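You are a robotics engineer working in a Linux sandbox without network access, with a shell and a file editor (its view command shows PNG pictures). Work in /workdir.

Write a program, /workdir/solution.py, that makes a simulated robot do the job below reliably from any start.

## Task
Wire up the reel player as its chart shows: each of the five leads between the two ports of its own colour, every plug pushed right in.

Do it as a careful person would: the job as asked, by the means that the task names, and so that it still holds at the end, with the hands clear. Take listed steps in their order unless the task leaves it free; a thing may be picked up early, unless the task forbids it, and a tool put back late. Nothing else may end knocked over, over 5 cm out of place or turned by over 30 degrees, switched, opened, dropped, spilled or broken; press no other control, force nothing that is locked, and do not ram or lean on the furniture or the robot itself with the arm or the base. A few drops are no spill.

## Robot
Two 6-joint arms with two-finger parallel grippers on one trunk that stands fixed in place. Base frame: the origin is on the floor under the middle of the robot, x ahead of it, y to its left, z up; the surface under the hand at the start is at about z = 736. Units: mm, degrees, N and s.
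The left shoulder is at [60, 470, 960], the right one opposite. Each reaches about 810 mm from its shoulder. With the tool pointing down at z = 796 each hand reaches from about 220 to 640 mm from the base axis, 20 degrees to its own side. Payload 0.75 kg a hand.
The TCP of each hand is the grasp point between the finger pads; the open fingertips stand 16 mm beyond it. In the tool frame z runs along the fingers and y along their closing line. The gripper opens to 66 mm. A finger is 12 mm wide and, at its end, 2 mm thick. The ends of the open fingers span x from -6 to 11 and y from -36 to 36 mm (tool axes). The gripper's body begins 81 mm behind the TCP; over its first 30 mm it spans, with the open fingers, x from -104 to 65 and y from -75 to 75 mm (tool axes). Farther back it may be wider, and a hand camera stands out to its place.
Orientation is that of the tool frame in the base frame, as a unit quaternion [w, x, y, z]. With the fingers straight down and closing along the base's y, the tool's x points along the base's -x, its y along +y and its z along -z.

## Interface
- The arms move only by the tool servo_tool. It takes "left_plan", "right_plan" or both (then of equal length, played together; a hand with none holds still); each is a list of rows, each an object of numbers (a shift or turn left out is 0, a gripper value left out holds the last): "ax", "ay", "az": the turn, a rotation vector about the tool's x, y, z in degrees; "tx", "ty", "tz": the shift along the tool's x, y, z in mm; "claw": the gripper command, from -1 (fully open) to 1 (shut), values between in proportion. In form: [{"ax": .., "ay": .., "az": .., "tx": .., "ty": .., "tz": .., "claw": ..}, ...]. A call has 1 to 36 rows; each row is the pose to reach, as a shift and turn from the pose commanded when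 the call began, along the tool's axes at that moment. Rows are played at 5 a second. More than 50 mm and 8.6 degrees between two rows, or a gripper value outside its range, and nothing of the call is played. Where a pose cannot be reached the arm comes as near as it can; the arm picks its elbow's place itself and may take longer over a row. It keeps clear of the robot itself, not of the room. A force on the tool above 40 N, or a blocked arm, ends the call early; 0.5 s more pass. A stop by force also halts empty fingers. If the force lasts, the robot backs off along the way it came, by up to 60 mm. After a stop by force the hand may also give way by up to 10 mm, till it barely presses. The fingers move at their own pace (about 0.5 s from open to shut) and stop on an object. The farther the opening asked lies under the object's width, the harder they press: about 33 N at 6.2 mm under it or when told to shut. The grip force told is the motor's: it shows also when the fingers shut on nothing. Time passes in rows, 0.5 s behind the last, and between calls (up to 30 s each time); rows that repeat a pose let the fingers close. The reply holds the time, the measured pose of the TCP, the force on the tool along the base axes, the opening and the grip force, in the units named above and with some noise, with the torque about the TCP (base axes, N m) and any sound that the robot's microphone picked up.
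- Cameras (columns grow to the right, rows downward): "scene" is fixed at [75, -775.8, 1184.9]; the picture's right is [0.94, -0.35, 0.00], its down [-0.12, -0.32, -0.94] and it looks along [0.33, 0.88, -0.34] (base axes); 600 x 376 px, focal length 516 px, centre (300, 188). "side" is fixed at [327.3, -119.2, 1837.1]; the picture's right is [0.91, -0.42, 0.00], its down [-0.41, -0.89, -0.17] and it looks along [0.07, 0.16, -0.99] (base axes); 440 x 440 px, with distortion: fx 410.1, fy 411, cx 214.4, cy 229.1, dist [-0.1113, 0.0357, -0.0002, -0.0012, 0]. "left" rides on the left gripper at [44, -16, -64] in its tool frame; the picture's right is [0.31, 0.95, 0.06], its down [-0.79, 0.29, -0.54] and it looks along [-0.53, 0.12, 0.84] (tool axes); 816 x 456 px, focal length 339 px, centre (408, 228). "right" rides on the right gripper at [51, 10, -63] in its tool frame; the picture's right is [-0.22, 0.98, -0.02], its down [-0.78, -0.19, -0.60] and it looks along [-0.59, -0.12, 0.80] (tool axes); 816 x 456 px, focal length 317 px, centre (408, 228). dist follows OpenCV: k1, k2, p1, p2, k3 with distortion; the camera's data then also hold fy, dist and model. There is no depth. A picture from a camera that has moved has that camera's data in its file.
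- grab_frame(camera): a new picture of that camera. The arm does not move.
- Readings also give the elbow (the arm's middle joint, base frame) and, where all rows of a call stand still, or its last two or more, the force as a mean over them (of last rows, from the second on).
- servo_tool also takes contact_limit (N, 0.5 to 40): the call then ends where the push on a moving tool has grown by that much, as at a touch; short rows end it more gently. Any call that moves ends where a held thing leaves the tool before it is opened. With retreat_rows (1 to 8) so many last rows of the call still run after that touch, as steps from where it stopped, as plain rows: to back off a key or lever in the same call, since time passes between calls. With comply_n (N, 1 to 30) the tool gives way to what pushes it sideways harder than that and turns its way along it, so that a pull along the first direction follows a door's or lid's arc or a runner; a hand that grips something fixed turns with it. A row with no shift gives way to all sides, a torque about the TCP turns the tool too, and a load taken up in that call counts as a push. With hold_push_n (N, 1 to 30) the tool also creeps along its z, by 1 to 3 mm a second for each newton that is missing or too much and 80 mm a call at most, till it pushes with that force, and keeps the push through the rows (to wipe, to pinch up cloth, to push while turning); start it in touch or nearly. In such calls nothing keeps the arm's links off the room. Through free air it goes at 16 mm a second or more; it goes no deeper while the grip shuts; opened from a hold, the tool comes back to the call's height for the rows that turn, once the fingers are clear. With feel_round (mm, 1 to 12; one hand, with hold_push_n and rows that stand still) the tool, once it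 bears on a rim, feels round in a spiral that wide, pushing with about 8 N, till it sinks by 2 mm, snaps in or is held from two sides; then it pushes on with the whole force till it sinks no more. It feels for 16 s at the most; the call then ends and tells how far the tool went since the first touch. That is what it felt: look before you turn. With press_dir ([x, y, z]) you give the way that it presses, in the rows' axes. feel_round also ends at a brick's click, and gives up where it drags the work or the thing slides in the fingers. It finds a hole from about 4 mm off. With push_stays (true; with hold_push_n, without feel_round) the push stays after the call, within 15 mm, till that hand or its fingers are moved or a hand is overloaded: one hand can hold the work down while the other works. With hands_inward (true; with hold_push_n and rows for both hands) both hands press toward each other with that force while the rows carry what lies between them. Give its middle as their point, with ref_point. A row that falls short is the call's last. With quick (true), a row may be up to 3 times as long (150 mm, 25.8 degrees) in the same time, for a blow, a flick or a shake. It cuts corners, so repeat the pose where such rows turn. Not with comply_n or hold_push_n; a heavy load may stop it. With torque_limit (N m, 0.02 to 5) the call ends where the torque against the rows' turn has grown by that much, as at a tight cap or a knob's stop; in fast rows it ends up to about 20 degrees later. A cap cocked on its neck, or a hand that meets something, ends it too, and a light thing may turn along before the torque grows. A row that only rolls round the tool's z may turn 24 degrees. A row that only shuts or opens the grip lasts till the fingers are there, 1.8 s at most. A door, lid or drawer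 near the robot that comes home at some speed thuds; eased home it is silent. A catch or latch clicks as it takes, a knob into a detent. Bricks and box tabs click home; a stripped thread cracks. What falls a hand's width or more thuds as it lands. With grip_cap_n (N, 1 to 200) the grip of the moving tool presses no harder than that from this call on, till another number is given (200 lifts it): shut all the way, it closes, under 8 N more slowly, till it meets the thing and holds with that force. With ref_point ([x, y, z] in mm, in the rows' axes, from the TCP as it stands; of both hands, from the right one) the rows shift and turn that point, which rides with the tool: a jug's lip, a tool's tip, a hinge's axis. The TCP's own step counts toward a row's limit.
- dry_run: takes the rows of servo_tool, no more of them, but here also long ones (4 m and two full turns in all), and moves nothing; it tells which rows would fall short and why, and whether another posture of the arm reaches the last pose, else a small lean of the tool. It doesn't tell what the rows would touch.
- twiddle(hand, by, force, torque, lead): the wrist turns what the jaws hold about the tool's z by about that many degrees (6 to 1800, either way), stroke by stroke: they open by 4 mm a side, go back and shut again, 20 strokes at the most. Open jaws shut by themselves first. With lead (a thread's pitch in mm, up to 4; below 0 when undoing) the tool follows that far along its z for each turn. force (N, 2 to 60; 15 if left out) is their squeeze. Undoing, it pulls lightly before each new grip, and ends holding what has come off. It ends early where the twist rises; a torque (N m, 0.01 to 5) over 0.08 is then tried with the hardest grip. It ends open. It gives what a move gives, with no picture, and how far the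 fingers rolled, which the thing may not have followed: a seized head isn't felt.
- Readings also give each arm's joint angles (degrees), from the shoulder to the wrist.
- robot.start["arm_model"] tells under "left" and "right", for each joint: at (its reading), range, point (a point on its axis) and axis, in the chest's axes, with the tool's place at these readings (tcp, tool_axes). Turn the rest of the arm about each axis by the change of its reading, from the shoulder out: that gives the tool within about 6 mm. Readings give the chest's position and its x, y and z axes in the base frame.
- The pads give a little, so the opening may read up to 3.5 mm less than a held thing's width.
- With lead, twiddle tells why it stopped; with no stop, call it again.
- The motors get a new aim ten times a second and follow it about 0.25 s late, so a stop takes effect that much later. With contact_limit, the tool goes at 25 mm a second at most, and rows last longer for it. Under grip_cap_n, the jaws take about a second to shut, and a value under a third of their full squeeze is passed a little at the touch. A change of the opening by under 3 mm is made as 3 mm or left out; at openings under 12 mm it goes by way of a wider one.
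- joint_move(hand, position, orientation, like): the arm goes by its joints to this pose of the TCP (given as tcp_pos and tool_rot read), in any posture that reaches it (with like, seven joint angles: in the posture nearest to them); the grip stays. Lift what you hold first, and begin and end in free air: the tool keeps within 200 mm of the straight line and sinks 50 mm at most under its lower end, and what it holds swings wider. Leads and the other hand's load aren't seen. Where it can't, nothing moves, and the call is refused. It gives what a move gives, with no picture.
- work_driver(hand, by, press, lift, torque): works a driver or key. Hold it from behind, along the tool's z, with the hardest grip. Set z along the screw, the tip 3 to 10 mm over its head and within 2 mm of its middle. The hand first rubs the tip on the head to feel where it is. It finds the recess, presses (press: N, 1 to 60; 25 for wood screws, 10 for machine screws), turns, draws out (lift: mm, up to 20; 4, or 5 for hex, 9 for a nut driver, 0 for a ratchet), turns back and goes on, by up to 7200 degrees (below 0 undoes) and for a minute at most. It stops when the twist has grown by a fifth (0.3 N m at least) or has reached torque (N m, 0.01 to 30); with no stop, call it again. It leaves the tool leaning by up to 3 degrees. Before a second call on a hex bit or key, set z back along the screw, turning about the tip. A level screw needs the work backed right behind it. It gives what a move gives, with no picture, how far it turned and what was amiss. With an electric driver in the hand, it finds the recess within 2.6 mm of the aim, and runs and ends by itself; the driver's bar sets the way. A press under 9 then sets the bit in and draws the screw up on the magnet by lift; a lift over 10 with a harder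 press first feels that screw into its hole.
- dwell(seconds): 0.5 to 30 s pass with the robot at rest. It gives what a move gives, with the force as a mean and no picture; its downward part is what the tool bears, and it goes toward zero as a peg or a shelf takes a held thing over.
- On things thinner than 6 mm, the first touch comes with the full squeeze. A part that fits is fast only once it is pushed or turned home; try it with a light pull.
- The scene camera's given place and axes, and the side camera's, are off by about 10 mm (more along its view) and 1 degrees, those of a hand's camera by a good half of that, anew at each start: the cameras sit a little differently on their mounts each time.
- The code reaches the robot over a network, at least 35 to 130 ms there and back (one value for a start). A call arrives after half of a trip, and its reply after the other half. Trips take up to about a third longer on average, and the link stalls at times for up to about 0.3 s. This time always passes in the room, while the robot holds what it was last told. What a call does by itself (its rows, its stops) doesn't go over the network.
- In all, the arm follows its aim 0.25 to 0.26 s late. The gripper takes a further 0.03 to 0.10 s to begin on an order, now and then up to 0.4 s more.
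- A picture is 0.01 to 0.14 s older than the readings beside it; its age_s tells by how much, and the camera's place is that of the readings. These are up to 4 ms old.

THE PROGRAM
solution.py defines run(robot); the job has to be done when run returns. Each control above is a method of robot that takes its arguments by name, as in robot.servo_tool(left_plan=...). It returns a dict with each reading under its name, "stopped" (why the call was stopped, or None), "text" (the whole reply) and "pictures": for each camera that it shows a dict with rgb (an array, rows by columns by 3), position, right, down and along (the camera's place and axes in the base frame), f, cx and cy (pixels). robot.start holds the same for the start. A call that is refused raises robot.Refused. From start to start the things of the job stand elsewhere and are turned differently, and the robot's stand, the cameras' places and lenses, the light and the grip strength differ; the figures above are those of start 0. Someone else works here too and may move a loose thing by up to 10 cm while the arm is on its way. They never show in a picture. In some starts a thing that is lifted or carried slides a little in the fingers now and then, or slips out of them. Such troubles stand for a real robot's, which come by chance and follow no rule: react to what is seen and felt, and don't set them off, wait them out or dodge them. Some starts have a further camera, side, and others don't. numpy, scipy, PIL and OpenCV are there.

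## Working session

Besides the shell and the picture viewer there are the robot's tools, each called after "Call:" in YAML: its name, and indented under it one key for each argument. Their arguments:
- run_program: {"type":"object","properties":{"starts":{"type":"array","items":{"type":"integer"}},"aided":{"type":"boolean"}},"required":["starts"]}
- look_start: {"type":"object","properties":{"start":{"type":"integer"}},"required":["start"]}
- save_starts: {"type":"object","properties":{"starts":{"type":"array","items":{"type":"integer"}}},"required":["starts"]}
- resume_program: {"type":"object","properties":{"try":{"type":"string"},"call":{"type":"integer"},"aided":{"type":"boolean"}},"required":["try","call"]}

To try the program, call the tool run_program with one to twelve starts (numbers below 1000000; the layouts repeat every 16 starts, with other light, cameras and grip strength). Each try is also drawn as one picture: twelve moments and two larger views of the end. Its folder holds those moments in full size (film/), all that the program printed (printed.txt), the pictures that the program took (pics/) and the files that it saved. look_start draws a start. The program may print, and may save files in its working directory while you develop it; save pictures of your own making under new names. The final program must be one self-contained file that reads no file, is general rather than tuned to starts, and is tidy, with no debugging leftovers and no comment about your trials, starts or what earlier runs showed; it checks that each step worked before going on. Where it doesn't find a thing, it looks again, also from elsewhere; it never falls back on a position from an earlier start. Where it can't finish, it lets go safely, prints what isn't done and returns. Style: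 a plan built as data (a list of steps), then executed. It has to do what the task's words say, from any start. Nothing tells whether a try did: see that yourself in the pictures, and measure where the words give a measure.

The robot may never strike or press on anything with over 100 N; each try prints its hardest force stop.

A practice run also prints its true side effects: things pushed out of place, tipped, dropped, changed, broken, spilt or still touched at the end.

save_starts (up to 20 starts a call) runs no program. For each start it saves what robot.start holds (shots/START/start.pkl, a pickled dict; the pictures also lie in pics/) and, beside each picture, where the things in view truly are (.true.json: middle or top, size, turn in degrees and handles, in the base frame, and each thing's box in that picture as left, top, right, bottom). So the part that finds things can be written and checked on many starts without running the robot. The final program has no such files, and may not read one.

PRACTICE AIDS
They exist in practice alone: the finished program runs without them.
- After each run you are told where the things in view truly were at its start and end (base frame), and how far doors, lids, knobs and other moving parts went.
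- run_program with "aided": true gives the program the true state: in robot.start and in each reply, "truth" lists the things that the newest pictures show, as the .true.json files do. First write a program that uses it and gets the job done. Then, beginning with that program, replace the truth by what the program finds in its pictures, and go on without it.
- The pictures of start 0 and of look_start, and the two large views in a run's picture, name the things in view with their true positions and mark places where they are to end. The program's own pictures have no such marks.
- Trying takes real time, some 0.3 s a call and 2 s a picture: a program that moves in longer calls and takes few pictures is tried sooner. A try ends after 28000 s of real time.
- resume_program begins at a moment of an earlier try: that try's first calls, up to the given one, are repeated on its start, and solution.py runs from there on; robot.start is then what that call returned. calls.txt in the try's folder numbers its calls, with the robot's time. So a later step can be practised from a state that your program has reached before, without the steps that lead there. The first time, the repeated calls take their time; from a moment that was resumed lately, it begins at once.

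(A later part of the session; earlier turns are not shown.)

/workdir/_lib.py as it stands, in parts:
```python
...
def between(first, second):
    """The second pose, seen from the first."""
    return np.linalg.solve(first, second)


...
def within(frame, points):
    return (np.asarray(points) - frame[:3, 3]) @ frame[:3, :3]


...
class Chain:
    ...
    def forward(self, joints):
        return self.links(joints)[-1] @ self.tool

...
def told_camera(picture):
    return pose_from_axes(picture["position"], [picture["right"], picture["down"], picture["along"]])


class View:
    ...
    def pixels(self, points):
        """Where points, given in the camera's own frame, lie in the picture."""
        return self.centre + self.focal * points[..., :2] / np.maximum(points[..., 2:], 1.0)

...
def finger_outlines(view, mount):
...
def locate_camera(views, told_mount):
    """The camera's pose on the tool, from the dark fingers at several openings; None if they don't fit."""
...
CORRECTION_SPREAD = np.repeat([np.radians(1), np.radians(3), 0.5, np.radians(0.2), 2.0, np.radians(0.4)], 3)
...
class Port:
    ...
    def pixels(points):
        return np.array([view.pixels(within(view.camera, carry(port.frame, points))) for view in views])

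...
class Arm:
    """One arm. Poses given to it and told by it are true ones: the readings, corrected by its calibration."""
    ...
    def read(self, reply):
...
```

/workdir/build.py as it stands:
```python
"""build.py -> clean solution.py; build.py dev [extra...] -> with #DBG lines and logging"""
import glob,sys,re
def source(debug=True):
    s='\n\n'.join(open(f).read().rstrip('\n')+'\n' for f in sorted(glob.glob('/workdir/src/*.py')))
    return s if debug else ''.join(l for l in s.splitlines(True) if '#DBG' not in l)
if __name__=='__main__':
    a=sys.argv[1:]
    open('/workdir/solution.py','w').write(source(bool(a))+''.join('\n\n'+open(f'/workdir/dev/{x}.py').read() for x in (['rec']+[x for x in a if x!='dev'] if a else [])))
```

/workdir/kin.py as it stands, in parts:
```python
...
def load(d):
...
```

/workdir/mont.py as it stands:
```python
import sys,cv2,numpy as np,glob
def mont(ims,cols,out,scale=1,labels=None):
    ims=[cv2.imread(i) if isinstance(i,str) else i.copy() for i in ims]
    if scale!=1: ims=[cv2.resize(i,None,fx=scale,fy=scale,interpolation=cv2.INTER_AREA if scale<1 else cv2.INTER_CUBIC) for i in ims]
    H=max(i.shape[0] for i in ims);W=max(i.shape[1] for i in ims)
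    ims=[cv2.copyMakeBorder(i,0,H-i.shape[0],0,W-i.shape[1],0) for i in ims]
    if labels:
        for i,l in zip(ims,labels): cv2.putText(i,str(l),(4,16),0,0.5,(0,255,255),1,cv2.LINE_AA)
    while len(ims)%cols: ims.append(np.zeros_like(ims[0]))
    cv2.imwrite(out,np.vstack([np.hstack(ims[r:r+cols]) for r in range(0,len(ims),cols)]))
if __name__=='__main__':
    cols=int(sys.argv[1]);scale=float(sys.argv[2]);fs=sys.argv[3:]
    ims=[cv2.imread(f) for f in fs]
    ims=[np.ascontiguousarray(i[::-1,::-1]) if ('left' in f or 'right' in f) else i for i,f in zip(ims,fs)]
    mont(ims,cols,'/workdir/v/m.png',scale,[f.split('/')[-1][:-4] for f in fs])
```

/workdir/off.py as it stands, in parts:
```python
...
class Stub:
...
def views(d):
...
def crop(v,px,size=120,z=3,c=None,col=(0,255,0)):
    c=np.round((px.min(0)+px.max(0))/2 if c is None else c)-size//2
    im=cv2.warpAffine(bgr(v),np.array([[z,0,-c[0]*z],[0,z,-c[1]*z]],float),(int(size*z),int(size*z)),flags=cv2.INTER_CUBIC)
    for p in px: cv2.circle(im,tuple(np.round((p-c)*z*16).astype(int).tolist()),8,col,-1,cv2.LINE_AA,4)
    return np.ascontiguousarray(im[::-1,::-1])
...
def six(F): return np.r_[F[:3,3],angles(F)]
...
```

```bash
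cd /workdir && ./lg 021_start21 600 1500 | cut -c1-170 | grep -v "^\[[0-9]* [0-9]*s\]    \|^[0-9]*    " | head -190
```

```text
[601 770s]  PRESS red right 20 push 27.0 [-1.1 0.4 0.7] True
[611 782s]  seated red right [-0.2 0.2 0.5 0.3 1.9 -20.5] 0.85 1.00 [-2.7 0.5 -1.7]
[611 782s] STEP 7 plug the blue lead
[616 792s]  spot (-47 -33 -26 | 0.87 1.00)
[624 807s]  port 2 [-1.8 -0.3 -2.0]
[629 815s]  plug [-1.8 -2.0 0.2 -0.2 1.6 -10.9] 0.96 1.00
[632 819s]  plug [0.0 0.1 0.0 -0.1 0.5 -2.1] 0.83 1.00
[635 822s]  plug [-0.2 0.0 0.2 -0.2 -0.4 -0.2] 0.79 1.00
[635 822s]  lies [-49.9 -34.1 3.9 -26.8 1.3 -1.3]
[644 839s]  plug [1.3 1.1 0.0 -0.0 0.5 2.5] 0.95 1.00
[647 843s]  plug [0.1 0.1 -0.1 0.1 -0.9 -1.2] 0.86 1.00
[650 846s]  plug [-0.4 0.0 0.5 0.0 -1.2 -0.6] 0.76 1.00
[650 846s]  lies [-48.5 -33.4 4.4 -26.7 -0.3 -0.7]
[650 846s]  RELAY left 30 -13 22 [-64.0 -80.6]
[659 860s]  astride [0.6 0.6 0.9] [-8.0 10.0 7.0] [-0.4 0.1 0.3 -0.1 0.4 -0.3] 0.74
[660 862s]  shut 15.1 -0.7 [-0.9 0.0 -0.9 0.0 0.0 0.0]
[665 867s]  held [-0.6 0.2 -0.6 0.2 -1.2 -0.5] 0.84 0.84 
[682 896s]  spot (-66 -88 -39 | 0.90 1.00)
[689 905s]  port 2 [-1.8 -0.4 -2.2]
[694 912s]  plug [-4.3 -2.5 0.3 -0.6 2.1 -8.2] 0.95 1.00
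[697 915s]  plug [0.2 0.0 -0.3 0.2 1.4 1.0] 0.91 1.00
[700 918s]  plug [-1.1 0.6 1.5 -0.2 -1.9 2.3] 0.71 1.00
[700 918s]  lies [-71.6 -85.9 4.5 -39.6 0.9 3.0]
[700 918s]  grip right 30 -13 0 16 -4
[709 932s]  astride [-1.3 0.2 -0.2] [-8.0 -13.0 5.0] [-2.4 0.1 -1.8 -0.1 0.4 -3.6] 0.82
[710 934s]  shut 15.1 -0.7 [-1.1 0.0 -0.8 0.0 1.2 0.0]
[715 939s]  held [-0.6 -0.2 -1.0 -0.4 1.4 -0.8] 0.74 0.74 
[725 952s]  held [-1.3 -0.1 -0.7 -0.8 1.2 -0.7] 0.84 0.84 
[728 955s]  held [-1.0 -0.1 -0.6 -0.7 1.4 -0.6] 0.82 0.82 
[741 967s]  held [-1.2 -0.1 -0.6 -0.6 1.3 -0.4] 0.83 0.83 
[753 979s]  held [-1.3 0.0 -0.7 -0.5 0.6 -0.4] 0.84 0.84 
[766 992s]  PRESS blue right 30 push 21.0 [-1.6 0.1 -1.0] True
[776 1003s]  seated blue right [-0.5 0.1 0.4 0.2 2.0 1.3] 0.82 1.00 [-2.3 -0.6 -2.0]
[776 1003s] STEP 6 plug the red lead 
[780 1009s]  spot (-15 -88 37 | 0.92 1.00)
[783 1015s]  RELAY drag right 20 -92 16
[791 1029s]  astride [0.5 1.2 1.4] [-3.0 -4.0 5.0] [0.4 0.1 0.6 0.1 1.2 -3.5] 0.05
[792 1031s]  shut 2.2 -9.4 [-0.7 0.0 -1.6 0.0 -0.2 -0.1]
[803 1047s]  spot (-64 -120 34 | 0.82 1.00)
[810 1057s]  port 2 [-1.9 -0.5 -2.4]
[815 1064s]  plug [-1.3 3.8 -2.5 0.0 0.0 -6.2] 0.97 0.99
[818 1067s]  plug [0.5 -0.0 -0.7 0.2 0.7 -0.3] 0.94 1.00
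[821 1070s]  plug [-0.4 0.1 0.2 -0.1 -0.7 0.6] 0.88 1.00
[821 1070s]  lies [-67.4 -116.8 1.8 33.7 -0.1 1.9]
[821 1070s]  grip right 20 -13 18 16 -15
[830 1084s]  astride [0.3 6.1 10.2] [-10.0 -8.0 16.0] [2.4 -5.3 -1.1 -0.7 -1.9 12.9] 0.63
[830 1084s] SETBACK something keeps the fingers from the plug
[833 1089s] STEP 6 plug the red lead 
[837 1094s]  spot 
[840 1099s]  spot (-56 -119 36 | 0.88 0.91)
[843 1105s]  RELAY drag right 5 -62 33
[851 1119s]  astride [-1.1 -0.4 0.9] [-7.0 -7.0 6.0] [0.0 0.0 0.0 0.0 -0.0 0.0] 0.00
[852 1121s]  shut 2.2 -9.4 [-1.0 0.0 -1.2 0.0 -0.2 0.2]
[863 1137s]  spot (-92 -153 35 | 0.93 1.00)
[870 1149s]  port 2 [-1.7 -0.7 -2.9]
[875 1156s]  plug [-3.1 3.6 -2.8 -0.7 -1.2 -5.5] 0.97 0.96
[878 1159s]  plug [0.0 0.0 -0.2 -0.0 -1.0 1.1] 0.95 1.00
[881 1161s]  plug [-0.1 0.0 0.0 0.1 0.1 -0.5] 0.93 1.00
[881 1161s]  lies [-97.0 -151.5 2.2 34.8 -2.4 2.6]
[881 1161s]  grip right 15 -13 18 17 -18
[890 1176s]  astride [-1.0 -0.9 0.4] [-6.0 -5.0 8.0] [-2.2 0.7 0.2 0.1 1.2 -2.9] 0.94
[891 1178s]  shut 10.1 -1.5 [-2.1 0.0 -0.9 0.0 -1.1 -0.3]
[896 1183s]  held [-0.2 -0.3 -1.1 -0.4 1.1 0.1] 0.90 0.90 
[904 1193s]  held [-0.2 -0.2 -0.9 -0.1 1.7 -1.8] 0.80 0.80 
[907 1196s]  held [-0.4 -0.2 -0.8 0.0 1.6 -1.2] 0.87 0.87 
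[919 1208s]  STOPPED stopped in row 1 (right hand): the force on the tool passed its limit at 40 N (the reading
[926 1215s]  STOPPED stopped in row 1 (right hand): the force on the tool passed its limit at 40 N (the reading
[930 1220s]  PRESS red right 15 push 17.0 [-0.6 0.4 -1.0] True
[940 1232s]  seated red right [0.1 0.0 0.1 -0.2 0.1 11.1] 0.88 1.00 [-2.7 -0.4 -2.1]
[940 1232s] STEP 5 plug the green lea
[944 1238s]  spot (-56 -285 -32 | 0.94 1.00)
[951 1249s]  port 2 [-2.1 -0.3 -2.3]
[956 1257s]  plug [-3.8 -1.0 -0.6 -0.4 -0.7 -4.3] 0.97 1.00
[959 1261s]  plug [1.2 -0.1 -1.1 0.3 6.6 4.1] 0.74 1.00
[962 1264s]  plug [-1.1 1.7 2.9 -0.5 -3.4 0.9] 0.50 1.00
[962 1264s]  lies [-58.8 -282.3 5.8 -32.7 2.0 3.2]
[962 1264s] SETBACK the plug is not where it was seen
[962 1264s] STEP 5 plug the green lea
[966 1271s]  spot (-55 -285 -32 | 0.96 1.00)
[969 1276s]  spot (-55 -285 -32 | 0.96 1.00)
[972 1281s]  spot (-55 -285 -32 | 0.96 1.00) (-93 -346 -33 | 0.92 1.00)
[975 1285s]  spot (-55 -285 -32 | 0.96 1.00) (-93 -346 -33 | 0.92 1.00)
[978 1291s]  spot (-55 -285 -32 | 0.96 1.00) (-93 -347 -32 | 0.96 1.00)
[981 1295s]  spot (-55 -285 -32 | 0.96 1.00) (-93 -347 -32 | 0.96 1.00)
[984 1299s]  spot (-55 -285 -32 | 0.96 1.00) (-93 -347 -32 | 0.96 1.00)
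[988 1309s]  spot (-55 -285 -32 | 0.96 1.00) (-93 -347 -32 | 0.96 1.00)
[991 1315s]  spot (-55 -285 -32 | 0.96 1.00) (-93 -347 -32 | 0.96 1.00)
[994 1318s]  spot (-55 -285 -32 | 0.96 1.00) (-93 -347 -32 | 0.96 1.00)
[997 1321s]  spot (-55 -285 -32 | 0.96 1.00) (-93 -347 -32 | 0.96 1.00)
[1000 1326s]  spot (-55 -285 -32 | 0.96 1.00) (-93 -347 -32 | 0.96 1.00)
[1003 1331s]  spot (-55 -285 -32 | 0.96 1.00) (-93 -347 -32 | 0.96 1.00)
[1006 1335s]  spot (-55 -285 -32 | 0.96 1.00) (-93 -347 -32 | 0.96 1.00)
[1009 1338s]  spot (-55 -285 -32 | 0.96 1.00) (-93 -347 -32 | 0.96 1.00)
[1017 1353s]  port 2 [-1.7 -0.3 -2.5]
[1022 1361s]  plug [-5.5 -0.4 -0.7 -0.5 0.8 -5.9] 0.97 0.94
[1025 1366s]  plug [1.1 -0.1 -1.4 0.3 3.4 3.1] 0.73 1.00
[1028 1369s]  plug [-0.1 0.0 0.2 0.0 0.2 -0.5] 0.51 1.00
[1028 1369s]  lies [-97.3 -345.3 2.9 -32.4 3.6 0.8]
[1028 1369s] SETBACK the plug is not where it was seen
[1028 1369s] STEP 5 plug the green lea
[1032 1377s]  spot (-94 -346 -32 | 0.95 1.00) (-55 -284 -31 | 0.90 1.00)
[1035 1381s]  spot (-94 -346 -32 | 0.95 1.00) (-58 -283 -32 | 0.93 1.00)
[1038 1388s]  spot (-94 -346 -32 | 0.95 1.00) (-58 -283 -32 | 0.93 1.00)
[1041 1392s]  spot (-94 -346 -32 | 0.95 1.00) (-54 -284 -32 | 0.93 1.00)
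[1044 1396s]  spot (-94 -346 -32 | 0.95 1.00) (-54 -284 -32 | 0.93 1.00)
[1047 1402s]  spot (-94 -346 -32 | 0.95 1.00) (-54 -284 -32 | 0.93 1.00)
[1050 1406s]  spot (-94 -346 -32 | 0.95 1.00) (-54 -284 -32 | 0.93 1.00)
[1054 1417s]  spot (-94 -346 -32 | 0.95 1.00) (-54 -284 -32 | 0.93 1.00)
[1057 1422s]  spot (-94 -346 -32 | 0.95 1.00) (-54 -284 -32 | 0.93 1.00)
[1060 1426s]  spot (-94 -346 -32 | 0.95 1.00) (-54 -284 -32 | 0.93 1.00)
[1063 1429s]  spot (-94 -346 -32 | 0.95 1.00) (-54 -284 -32 | 0.93 1.00)
[1066 1434s]  spot (-94 -346 -32 | 0.95 1.00) (-54 -284 -32 | 0.93 1.00)
[1069 1438s]  spot (-94 -346 -32 | 0.95 1.00) (-54 -284 -32 | 0.93 1.00)
[1072 1441s]  spot (-94 -346 -32 | 0.95 1.00) (-54 -284 -32 | 0.93 1.00)
[1075 1446s]  spot (-94 -346 -32 | 0.95 1.00) (-54 -284 -32 | 0.93 1.00)
[1083 1461s]  port 2 [-1.9 -0.3 -2.4]
[1088 1468s]  plug [-5.0 -2.2 0.0 -0.8 1.7 -12.0] 0.97 0.98
[1091 1472s]  plug [1.2 -0.1 -1.4 0.3 4.8 3.7] 0.74 1.00
[1094 1475s]  plug [-1.5 1.7 2.9 -0.5 -3.8 2.3] 0.50 1.00
[1094 1475s]  lies [-59.2 -282.2 5.9 -32.6 1.8 3.8]
[1094 1475s] SETBACK the plug is not where it was seen
[1094 1475s] STEP 8 plug the green lea
[1098 1483s]  spot (-94 -346 -32 | 0.95 1.00) (-55 -284 -31 | 0.91 1.00)
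[1101 1487s]  spot (-94 -346 -32 | 0.95 1.00) (-58 -283 -32 | 0.93 1.00)
[1104 1492s]  spot (-54 -285 -32 | 0.95 1.00) (-94 -346 -32 | 0.95 1.00)
[1107 1496s]  spot (-93 -347 -32 | 0.96 1.00) (-54 -285 -32 | 0.95 1.00)
[1110 1502s]  spot (-93 -347 -32 | 0.96 1.00) (-54 -285 -32 | 0.95 1.00)
[1113 1508s]  spot (-93 -347 -32 | 0.96 1.00) (-54 -285 -32 | 0.95 1.00)
[1116 1512s]  spot (-93 -347 -32 | 0.96 1.00) (-54 -285 -32 | 0.95 1.00)
[1120 1523s]  spot (-93 -347 -32 | 0.96 1.00) (-54 -285 -32 | 0.95 1.00)
[1123 1528s]  spot (-93 -347 -32 | 0.96 1.00) (-54 -285 -32 | 0.95 1.00)
[1126 1531s]  spot (-93 -347 -32 | 0.96 1.00) (-54 -285 -32 | 0.95 1.00)
[1129 1535s]  spot (-93 -347 -32 | 0.96 1.00) (-54 -285 -32 | 0.95 1.00)
[1132 1540s]  spot (-93 -347 -32 | 0.96 1.00) (-54 -285 -32 | 0.95 1.00)
[1135 1543s]  spot (-93 -347 -32 | 0.96 1.00) (-54 -285 -32 | 0.95 1.00)
[1138 1547s]  spot (-93 -347 -32 | 0.96 1.00) (-54 -285 -32 | 0.95 1.00)
[1141 1552s]  spot (-93 -347 -32 | 0.96 1.00) (-54 -285 -32 | 0.95 1.00)
[1149 1565s]  port 2 [-2.1 0.1 -1.5]
[1154 1572s]  plug [-5.4 -0.2 -0.1 -0.4 1.4 -5.6] 0.97 0.95
[1157 1577s]  plug [1.2 -0.1 -1.4 0.3 4.0 3.5] 0.75 1.00
[1160 1580s]  plug [-0.0 0.0 0.1 0.0 0.2 -0.5] 0.53 1.00
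[1160 1580s]  lies [-97.2 -345.3 3.3 -32.3 4.7 1.7]
[1160 1580s]  grip right 35 -13 0 17 -1
[1170 1596s]  astride [0.4 0.5 2.7] [-12.0 -6.0 22.0] [-2.2 2.0 0.9 -0.2 -1.4 -5.0] 0.80
[1171 1597s]  STOPPED stopped in row 1 (right hand): the force on the tool passed its limit at 50 N (the reading
[1173 1599s] SETBACK stopped in row 1 (right hand): the force on the tool passed its limit at 50 N (the readings are from after the stop); the commanded pose is now the m
[1176 1603s] STEP 8 plug the green lea
[1180 1611s]  spot (-97 -350 -33 | 0.95 1.00) (-55 -284 -31 | 0.90 1.00)
[1183 1616s]  spot (-97 -350 -33 | 0.95 1.00) (-55 -284 -31 | 0.90 1.00)
[1186 1622s]  spot (-96 -352 -33 | 0.96 1.00) (-55 -284 -31 | 0.90 1.00)
[1189 1626s]  spot (-96 -352 -33 | 0.96 1.00) (-54 -285 -32 | 0.94 1.00)
[1192 1630s]  spot (-96 -352 -33 | 0.96 1.00) (-54 -285 -32 | 0.94 1.00)
[1195 1636s]  spot (-96 -352 -33 | 0.96 1.00) (-54 -285 -32 | 0.94 1.00)
[1198 1640s]  spot (-96 -352 -33 | 0.96 1.00) (-54 -285 -32 | 0.94 1.00)
[1202 1650s]  spot (-96 -352 -33 | 0.96 1.00) (-54 -285 -32 | 0.94 1.00)
[1205 1655s]  spot (-96 -352 -33 | 0.96 1.00) (-54 -285 -32 | 0.94 1.00)
[1208 1659s]  spot (-96 -352 -33 | 0.96 1.00) (-54 -285 -32 | 0.94 1.00)
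[1211 1662s]  spot (-96 -352 -33 | 0.96 1.00) (-54 -285 -32 | 0.94 1.00)
[1214 1667s]  spot (-96 -352 -33 | 0.96 1.00) (-54 -285 -32 | 0.94 1.00)
[1217 1671s]  spot (-96 -352 -33 | 0.96 1.00) (-54 -285 -32 | 0.94 1.00)
[1220 1674s]  spot (-96 -352 -33 | 0.96 1.00) (-54 -285 -32 | 0.94 1.00)
[1223 1679s]  spot (-96 -352 -33 | 0.96 1.00) (-54 -285 -32 | 0.94 1.00)
[1227 1686s]  RELAY drag right 5 -32 21
[1235 1700s]  astride [-0.0 0.4 1.8] [-8.0 -4.0 9.0] [-5.4 0.0 -0.6 0.2 0.4 2.5] 0.62
[1236 1702s]  shut 10.4 -0.6 [-6.3 0.0 -2.5 0.0 0.2 2.9]
[1247 1718s]  spot (-137 -326 -32 | 0.96 1.00) (-53 -284 -30 | 0.83 1.00)
[1254 1728s]  port 2 [-1.8 0.1 -1.7]
[1259 1735s]  plug [-3.7 -1.9 -0.4 -0.6 0.7 -8.1] 0.97 0.99
[1262 1740s]  plug [0.8 -0.1 -0.9 0.3 3.5 2.4] 0.75 1.00
[1265 1742s]  plug [-0.0 0.0 0.0 0.0 0.0 -0.4] 0.53 1.00
[1265 1742s]  lies [-140.5 -325.9 3.2 -32.6 3.5 1.2]
[1265 1742s]  grip right 35 -13 0 17 -1
[1275 1758s]  astride [0.6 -0.1 2.7] [-9.0 -1.0 22.0] [-2.5 2.1 1.2 0.2 0.1 -5.2] 0.73
[1276 1759s]  STOPPED stopped in row 1 (right hand): the force on the tool passed its limit at 54 N (the reading
[1278 1761s] SETBACK stopped in row 1 (right hand): the force on the tool passed its limit at 54 N (the readings are from after the stop); the commanded pose is now the m
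[1281 1765s] STEP 8 plug the green lea
[1285 1774s]  spot (-140 -331 -34 | 0.95 1.00) (-53 -284 -30 | 0.85 1.00)
[1288 1778s]  RELAY drag right -10 -32 27
[1296 1793s]  astride [-0.4 0.3 2.2] [-8.0 -5.0 16.0] [-6.4 -1.6 1.8 0.2 1.0 0.4] 0.79
[1297 1795s]  shut 10.4 -0.6 [-6.1 0.0 -0.1 -0.0 1.5 1.3]
[1308 1810s]  spot (-184 -321 -45 | 0.94 1.00) (-52 -283 -29 | 0.85 1.00)
[1315 1820s]  port 2 [-1.8 0.1 -1.7]
[1320 1827s]  plug [-3.9 -2.9 0.3 -0.0 2.0 -6.3] 0.96 1.00
[1323 1831s]  plug [1.1 -0.3 -1.5 -0.2 1.1 -9.9] 0.77 1.00
[1326 1834s]  plug [0.0 0.0 -0.1 0.0 -0.2 -0.1] 0.54 1.00
[1326 1834s]  lies [-188.3 -321.1 3.4 -45.7 2.6 -12.6]
[1326 1834s]  grip right 35 -13 0 17 -1
[1336 1849s]  astride [-0.5 0.2 2.7] [-10.0 -7.0 25.0] [-2.7 1.0 1.4 0.1 1.4 6.9] 0.71
[1337 1851s]  shut 10.6 -0.4 [-2.4 0.0 -0.9 -0.0 3.3 -5.0]
[1342 1856s]  held [-2.5 -0.2 0.6 0.2 3.1 -1.8] 0.75 0.75 
```

```bash
cd /workdir && cat > d18.py <<'E'
from off import *
for d in sys.argv[1:]:
    L=load('runs/'+d);r=Stub(L[0][2]);A={h:Arm(r,h) for h in('left','right')}
    for a in A.values():
        D=[];E=[];n=0
        for name,kw,o in L[:110]:
            if 'left_tcp_pos' in o:
                a.read(o); D.append(np.degrees(a.joints)-np.array(a.posture)[a.chain.moving])
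            if name=='grab_frame' and kw['camera']==a.name:
                E.append(six(between(a.chain.forward(a.joints)@a.told_mount,told_camera(o['pictures'][a.name]))))
        N=[k for n,k,o in L if n=='note' and 'cal' in k]
        c,m,t=N[0]['cal'][a.name=='right'] if N else (np.zeros(18),a.told_mount,0)
        print(d[9:],a.name[0],'dj',abs(np.array(D)).max(0).round(1),'dcam',abs(np.array(E)).max().round(1),'told',six(a.told_mount).round(0),'dm',six(between(a.told_mount,m)).round(1),'c',(c/CORRECTION_SPREAD)[6:12].round(1))
E
OPENBLAS_NUM_THREADS=1 python3 d18.py $(cd runs; ls -d 021_* 020_start5); cat src/25_fingers.py
```

```text
5 l dj [0.1 0.1 0.2 0.2 0.3 0.3] dcam 0.6 told [ 49.  -8. -64.  71.  -2. -34.] dm [ 1.1  3.1 10.  -0.4 -0.  -0.3] c [-0.  -0.7 -0.6  0.2 -1.  -0. ]
5 r dj [0.1 0.2 0.2 0.3 0.2 0.4] dcam 0.7 told [ 48.   9. -64. 110.  -2. -37.] dm [ 7.6 -0.7 -1.2  1.  -0.9 -3.2] c [ 4.  -0.6 -0.9  1.  11.2  0. ]
17 l dj [0.1 0.1 0.1 0.3 0.1 0.4] dcam 0.4 told [ 56. -13. -66.  70.   3. -39.] dm [-2.2  0.1  4.6  0.4  0.2  0.6] c [ 0.6 -0.6 -0.6  0.1 -1.8 -0. ]
17 r dj [0.1 0.1 0.2 0.2 0.1 0.2] dcam 0.4 told [ 49.  11. -65. 106.   0. -34.] dm [ 0.4  1.3 -6.1 -0.2  0.1 -0.5] c [ 1.   0.5 -0.9  0.2  0.4  0. ]
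18 l dj [0.1 0.1 0.2 0.1 0.2 0.1] dcam 0.4 told [ 52. -12. -63.  77.  -2. -39.] dm [-0. -0.  0. -0. -0. -0.] c [0. 0. 0. 0. 0. 0.]
18 r dj [0.1 0.1 0.1 0.1 0.2 0.2] dcam 0.6 told [ 44.  14. -63. 109.  -2. -39.] dm [ 0. -0.  0. -0. -0.  0.] c [0. 0. 0. 0. 0. 0.]
19 l dj [0.1 0.1 0.2 0.2 0.2 0.2] dcam 0.6 told [ 55. -19. -67.  74.   2. -38.] dm [-7.3  1.5  3.6  0.  -0.6  0. ] c [ 0.3 -0.5  1.   0.1 -2.3  0. ]
19 r dj [0.1 0.1 0.2 0.2 0.2 0.3] dcam 0.6 told [ 49.  10. -62. 107.  -4. -35.] dm [ 3.7 -0.9 -4.9 -0.3 -0.3  0.2] c [ 1.4 -0.3 -0.9  0.  -1.6 -0.1]
20 l dj [0.1 0.2 0.4 0.3 0.3 0.2] dcam 0.7 told [ 52. -13. -66.  75.   2. -39.] dm [-4.8 -1.7  1.  -0.2  0.  -0.2] c [-0.8  1.1 -0.5 -0.3 -0.6 -0. ]
20 r dj [0.1 0.1 0.2 0.2 0.1 0.1] dcam 0.5 told [ 50.  15. -62. 102.   5. -39.] dm [-5.4  5.6 -1.3 -0.6 -0.6  0.9] c [-0.5  0.9  0.1 -0.3 -1.4 -0.1]
21 l dj [0.1 0.1 0.1 0.2 0.2 0.2] dcam 0.6 told [ 48. -18. -62.  79.  -4. -40.] dm [ 3.7  1.7 -4.6 -0.2 -0.2  0.3] c [-0.5 -0.3 -0.3 -0.2 -1.1 -0. ]
21 r dj [0.1 0.1 0.2 0.3 0.2 0.3] dcam 0.5 told [ 44.   9. -62. 107.  -5. -41.] dm [ 2.4 -6.4 14.4  0.7 -1.  -3.8] c [ 2.9  1.  -0.5 -0.1  8.8  0.1]
22 l dj [0.1 0.1 0.2 0.2 0.2 0.2] dcam 0.6 told [ 53. -15. -65.  78.   2. -37.] dm [-3.1 -3.7  4.7 -0.5 -0.1  0.3] c [-0.2  0.5  0.2 -0.3 -1.   0. ]
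22 r dj [0.1 0.1 0.2 0.2 0.2 0.3] dcam 0.4 told [ 48.  10. -64. 106.   1. -34.] dm [ 2.9 -0.5 -6.4  0.5 -0.3 -0.6] c [ 0.2  0.1 -0.4 -0.1 -0.5  0. ]
23 l dj [0.1 0.1 0.1 0.3 0.1 0.3] dcam 0.6 told [ 49. -14. -65.  73.   4. -38.] dm [ 0. -0.  0. -0. -0.  0.] c [0. 0. 0. 0. 0. 0.]
23 r dj [0.1 0.1 0.1 0.2 0.2 0.2] dcam 0.4 told [ 46.  15. -65. 103.  -2. -35.] dm [ 0. -0.  0.  0. -0. -0.] c [0. 0. 0. 0. 0. 0.]
25 l dj [0.1 0.1 0.1 0.2 0.2 0.2] dcam 0.6 told [ 51. -14. -61.  80.  -2. -41.] dm [  0.    8.9 -14.5  -0.    0.1  -0.3] c [-0.7  0.3 -0.   0.5 -0.2  0.1]
25 r dj [0.1 0.1 0.1 0.2 0.1 0.2] dcam 0.4 told [ 48.   6. -58. 111.  -2. -38.] dm [ -3.9   5.5 -22.8   0.3   0.1  -0.6] c [-0.3 -0.5 -0.2  0.1  0.5 -0.1]
28 l dj [0.1 0.1 0.2 0.3 0.2 0.3] dcam 0.6 told [ 53. -12. -67.  76.  -6. -38.] dm [ 4.3 -4.9  2.  -0.   0.6 -0.3] c [-0.9 -1.9  0.5  0.4  0.4 -0.1]
28 r dj [0.1 0.1 0.2 0.2 0.2 0.2] dcam 0.6 told [ 44.  14. -61. 111.  -1. -40.] dm [-2.5 -8.8 -4.5 -0.  -0.7 -0.6] c [ 0.1 -0.7 -0.4  0.4  0.4 -0. ]
30 l dj [0.1 0.1 0.2 0.1 0.1 0.2] dcam 0.5 told [ 50. -18. -65.  78.   2. -35.] dm [-1.4  0.3 -1.7 -0.3  0.6 -2. ] c [ 0.  -0.4  0.4 -0.4  8.1 -0. ]
30 r dj [0.1 0.1 0.2 0.2 0.2 0.1] dcam 0.8 told [ 49.  11. -66. 102.   1. -33.] dm [ 0.9 -1.3 11.4 -0.1 -0.1 -2.1] c [ 0.2 -0.3 -0.  -0.8  9.7 -0. ]
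31 l dj [0.1 0.1 0.2 0.2 0.2 0.2] dcam 0.5 told [ 48. -17. -63.  76.   1. -40.] dm [-4.3 -1.  -2.3 -0.2  0.2  0.7] c [-0.8 -0.6  0.6  0.2 -1.9 -0.1]
31 r dj [0.1 0.1 0.2 0.3 0.2 0.3] dcam 0.4 told [ 48.  18. -63. 102.  -1. -37.] dm [-4.4  0.4 -3.7 -0.1 -0.   0.2] c [-0.5  0.4 -0.1 -0.2 -1.3 -0.1]
32 l dj [0.1 0.1 0.1 0.3 0.2 0.4] dcam 0.5 told [ 47. -11. -63.  74.   6. -42.] dm [-1.2 -2.7 -0.3 -0.4 -1.1 -0.1] c [-0.1 -0.5 -0.1  0.4 -1.5  0. ]
32 r dj [0.1 0.1 0.2 0.2 0.2 0.2] dcam 0.5 told [ 54.   9. -65. 105.   3. -32.] dm [-5.6 -2.6 -1.1 -0.1 -0.1  0. ] c [ 0.8  0.1  0.3 -0.5 -2.   0. ]
# ---------------------------------------------------------------- the fingers in the picture

FINGER_MIDDLE, FINGER_END, FINGER_HALF_WIDTH = 3.6, 16.0, 5.0
FINGER = np.array([(FINGER_MIDDLE + sign * x, y, z) for sign in (1, -1) for x, y, z in (
    (FINGER_HALF_WIDTH, 0, FINGER_END), (FINGER_HALF_WIDTH, 1.6, FINGER_END), (21.7, 4.55, -30), (13.6, 22.7, -30))])
FINGER_FACES = np.unique(ConvexHull(FINGER).equations.round(3), axis=0)
FINGER_FACES = FINGER_FACES[FINGER_FACES[:, 2] > -0.9]  # left open toward the hand


def fingers(opening):
    """The corners of both fingers' ends in the tool frame."""
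    return [(FINGER + [0, opening / 2, 0]) * [1, side, 1] for side in (1, -1)]


def behind_fingers(view, points, margin=0.0):
    """Which points, given in the tool frame, the fingers hide from the camera."""
    hidden = np.zeros(points.shape[:-1], bool)
    for side in (1, -1):
        eye, far = ((place * [1, side, 1] - [0, view.opening / 2, 0]) @ FINGER_FACES[:, :3].T
                    + FINGER_FACES[:, 3] - margin for place in (view.arm.mount[:3, 3], points))
        crossing = eye / (eye - far + 1e-9)
        hidden |= np.where(far < eye, crossing, 0).max(axis=-1) < np.where(far >= eye, crossing, 1).min(axis=-1)
    return hidden


def finger_outlines(view, mount):
    points, normals = [], []
    for finger in fingers(view.opening):
        shares, outward = outline(view.pixels(within(mount, finger)))
        along = shares @ FINGER
        near_tip = (along[:, 1] < 9) & (along[:, 2] > -15)
        points.append(shares[near_tip] @ finger)
        normals.append(outward[near_tip])
    return np.vstack(points), np.vstack(normals)


def locate_camera(views, told_mount):
    """The camera's pose on the tool, from the dark fingers at several openings; None if they don't fit."""
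    greys = [blurred(view.rgb.mean(axis=2), 0.7) for view in views]
    shifts = np.array(list(itertools.product(np.arange(-15, 16, 1.5), np.arange(-15, 16, 1.5), np.arange(-27, 28, 3))))
    contrast = 0
    for view, grey in zip(views, greys):
        points, normals = finger_outlines(view, told_mount)
        pixels = view.pixels(within(told_mount, points[::3]) - shifts[:, None])
        soft = blurred(np.clip(grey, 40, 110), 2.0)
        contrast += (sample(soft, pixels + 4 * normals[::3]) - sample(soft, pixels - 4 * normals[::3])).mean(axis=1)
    change = np.r_[shifts[contrast.argmax()], 0, 0, 0]
    for reach in (8, 4, 2, 2):
        mount, seen = told_mount @ screw(change), []
        for view, grey in zip(views, greys):
            points, normals = finger_outlines(view, mount)
            pixels = view.pixels(within(mount, points))
            shift, strength = find_edges(grey, pixels, normals, reach)
            seen.append(np.c_[points, normals, pixels + shift[:, None] * normals][strength > 10])
        points, normals, edges = np.split(np.vstack(seen), [3, 5], axis=1)

        def misfit(change):
            pixels = views[0].pixels(within(told_mount @ screw(change), points))
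            return np.r_[((pixels - edges) * normals).sum(axis=1), change / [10, 10, 15, 0.01, 0.01, 0.01]]

        fit = least_squares(misfit, change, loss="cauchy", f_scale=reach / 4, x_scale="jac")
        change = fit.x
    return told_mount @ screw(change) if np.sum(abs(fit.fun) < 0.5) > 50 * len(views) else None
```

```bash
cd /workdir && OPENBLAS_NUM_THREADS=1 python3 d18.py $(cd runs; ls -d 020_* 019_*) | sed 's/dj.*dm/dm/' ; cat > d19.py <<'E'
from off import *
ims=[];L=[]
for d in sys.argv[1:]:
    d,h=d.split(':')
    A,V=views('runs/'+d); a=A[h]
    W=[v for v in V if v.arm is a][:4]
    m=locate_camera(W,a.told_mount); print(d,h,six(between(a.told_mount,m)))
    for v in (W[0],W[3]):
        P,_=finger_outlines(v,m);px=v.pixels(within(m,P))
        for side in (1,-1):
            if v is W[3] and side<0: continue
            c=v.pixels(within(m,np.array([3.6,side*v.opening/2*(v is W[0]),6])))
            ims.append(crop(v,px,150,3,c=c));L.append(d[9:]+h[0])
mont(ims,3,'v/m.png',1,L)
E
OPENBLAS_NUM_THREADS=1 python3 d19.py 021_start21:right 021_start30:right 021_start31:right
```

```text
0 l dm [ 4.2 -4.1 -6.2 -0.1 -0.5  0.1] c [ 0.5 -0.7  1.   0.5 -1.1 -0. ]
0 r dm [ -3.4   1.3 -11.5   0.2  -0.2   0.2] c [ 1.2 -0.9  0.9  0.3 -0.7  0. ]
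2 l dm [-0.4 -3.  -1.1 -0.9 -0.   0.1] c [-0.6 -0.8 -0.1 -0.  -0.1 -0. ]
2 r dm [ 1.8 -1.5  0.9 -0.8  0.5  0.4] c [-1.  -0.3  0.2 -0.5 -0.1  0. ]
4 l dm [ 2.5  0.4 -6.8  0.2 -0.6  0.1] c [ 0.2  0.4  0.4  0.7 -0.7 -0. ]
4 r dm [-2.8 -6.1  6.7  0.9 -0.6 -0.5] c [ 0.6  0.1  0.2 -0.2  0.3 -0.1]
9 l dm [-3.6 -3.7 -3.4 -0.4 -0.7  0. ] c [-0.5 -0.1 -1.2 -0.  -1.1  0.1]
9 r dm [-1.6  1.5  3.7  0.1  0.1 -0.3] c [ 0.3 -0.9 -0.8 -0.1 -0.6 -0.1]
10 l dm [ 1.6 -5.8 -8.8 -0.3  0.1 -0.2] c [-0.  -0.7  1.1  0.1 -1.1 -0. ]
10 r dm [ 0.1 -1.7  5.6  0.7 -0.1  0.7] c [-0.1  0.5  1.2 -0.4 -1.5 -0.1]
11 l dm [-1.9 -3.7  2.8  0.  -0.6  0.1] c [-0.5  0.7  0.5  0.2 -0.7 -0. ]
11 r dm [-0.2 -1.1  4.5  0.2  0.   0.1] c [-0.2  0.6 -0.2  0.1 -1.  -0. ]
12 l dm [ 0.1  0.6 -3.  -0.2 -0.3  0.5] c [-0.3 -0.9 -1.5  0.  -0.3 -0.1]
12 r dm [ 7.7  0.3  3.5  0.4 -0.  -0.2] c [-0.7  0.   0.4  0.3 -1.4 -0. ]
13 l dm [ 7.4  4.2 -7.2  0.  -0.4  0. ] c [-0.6 -0.3 -0.3  0.1 -0.4  0.1]
13 r dm [ 6.2 -7.3 -4.7  0.  -0.1  0.7] c [ 0.1  0.6  0.5  0.3 -1.3 -0. ]
14 l dm [-1.   0.3  5.7 -0.7 -0.   0.1] c [ 0.2  0.4 -0.1  0.6 -1.2 -0. ]
14 r dm [ 4.7 -5.3 -4.8 -0.1 -0.2 -0.3] c [-0.3  0.9 -0.7 -0.2  0.6 -0. ]
15 l dm [-3.2  5.4 -8.6 -0.2  0.5  0.3] c [ 0.2 -0.5  0.1 -0.3 -1.  -0.1]
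15 r dm [ 1.2 -1.7 -3.6 -0.1  0.4 -0.8] c [ 0.2  0.7  1.3 -0.3 -0.  -0.1]
16 l dm [-3.3  4.2 -8.4  0.  -0.4  0.2] c [ 0.4  0.5 -0.4  1.2 -0.1  0. ]
16 r dm [ 2.   4.5 -2.   0.5  0.1 -0.9] c [ 0.6  0.2  0.7 -1.1 -0.7  0. ]
3 l dm [ 1.   1.4 -0.6  0.2 -0.2  0.5] c [-0.3  0.   0.6  0.4 -1.6  0. ]
3 r dm [ 2.3 -0.4  0.3  0.3 -0.5  0.8] c [ 0.3 -0.3 -0.  -0.2 -2.  -0.1]
5 l dm [ 1.1  3.1 10.  -0.4 -0.  -0.3] c [-0.  -0.7 -0.6  0.2 -1.  -0. ]
5 r dm [ 7.6 -0.7 -1.2  1.  -0.9 -3.2] c [ 4.  -0.6 -0.9  1.  11.2  0. ]
6 l dm [-5.2  0.4  4.5  0.3  0.1  0.4] c [ 0.4  0.1 -0.1 -0.1 -2.1  0. ]
6 r dm [ 4.4 -3.5  3.6  0.  -0.6 -1.1] c [0.8 0.4 0.4 1.2 5.  0. ]
7 l dm [-0.  -0.   2.3  0.2 -0.1  0.8] c [-0.6 -1.3  0.   0.4 -0.2  0. ]
7 r dm [ 1.2 -5.2  2.7  0.1  0.6  0.5] c [ 0.2 -1.1 -0.4 -0.4 -0.8  0. ]
8 l dm [-1.   2.7  5.4 -1.   0.3 -1.6] c [ 1.4 -0.2 -0.3 -1.   7.5 -0.1]
8 r dm [ 4.  -2.7 -4.4 -0.2  0.7 -0.2] c [ 0.5 -0.2 -0.4  0.7 -0.9 -0.1]
021_start21 right [ 2.4  -6.45 14.36  0.7  -0.98 -3.84]
021_start30 right [ 0.94 -1.3  11.39 -0.07 -0.11 -2.1 ]
021_start31 right [-4.4   0.37 -3.72 -0.15 -0.04  0.17]
```

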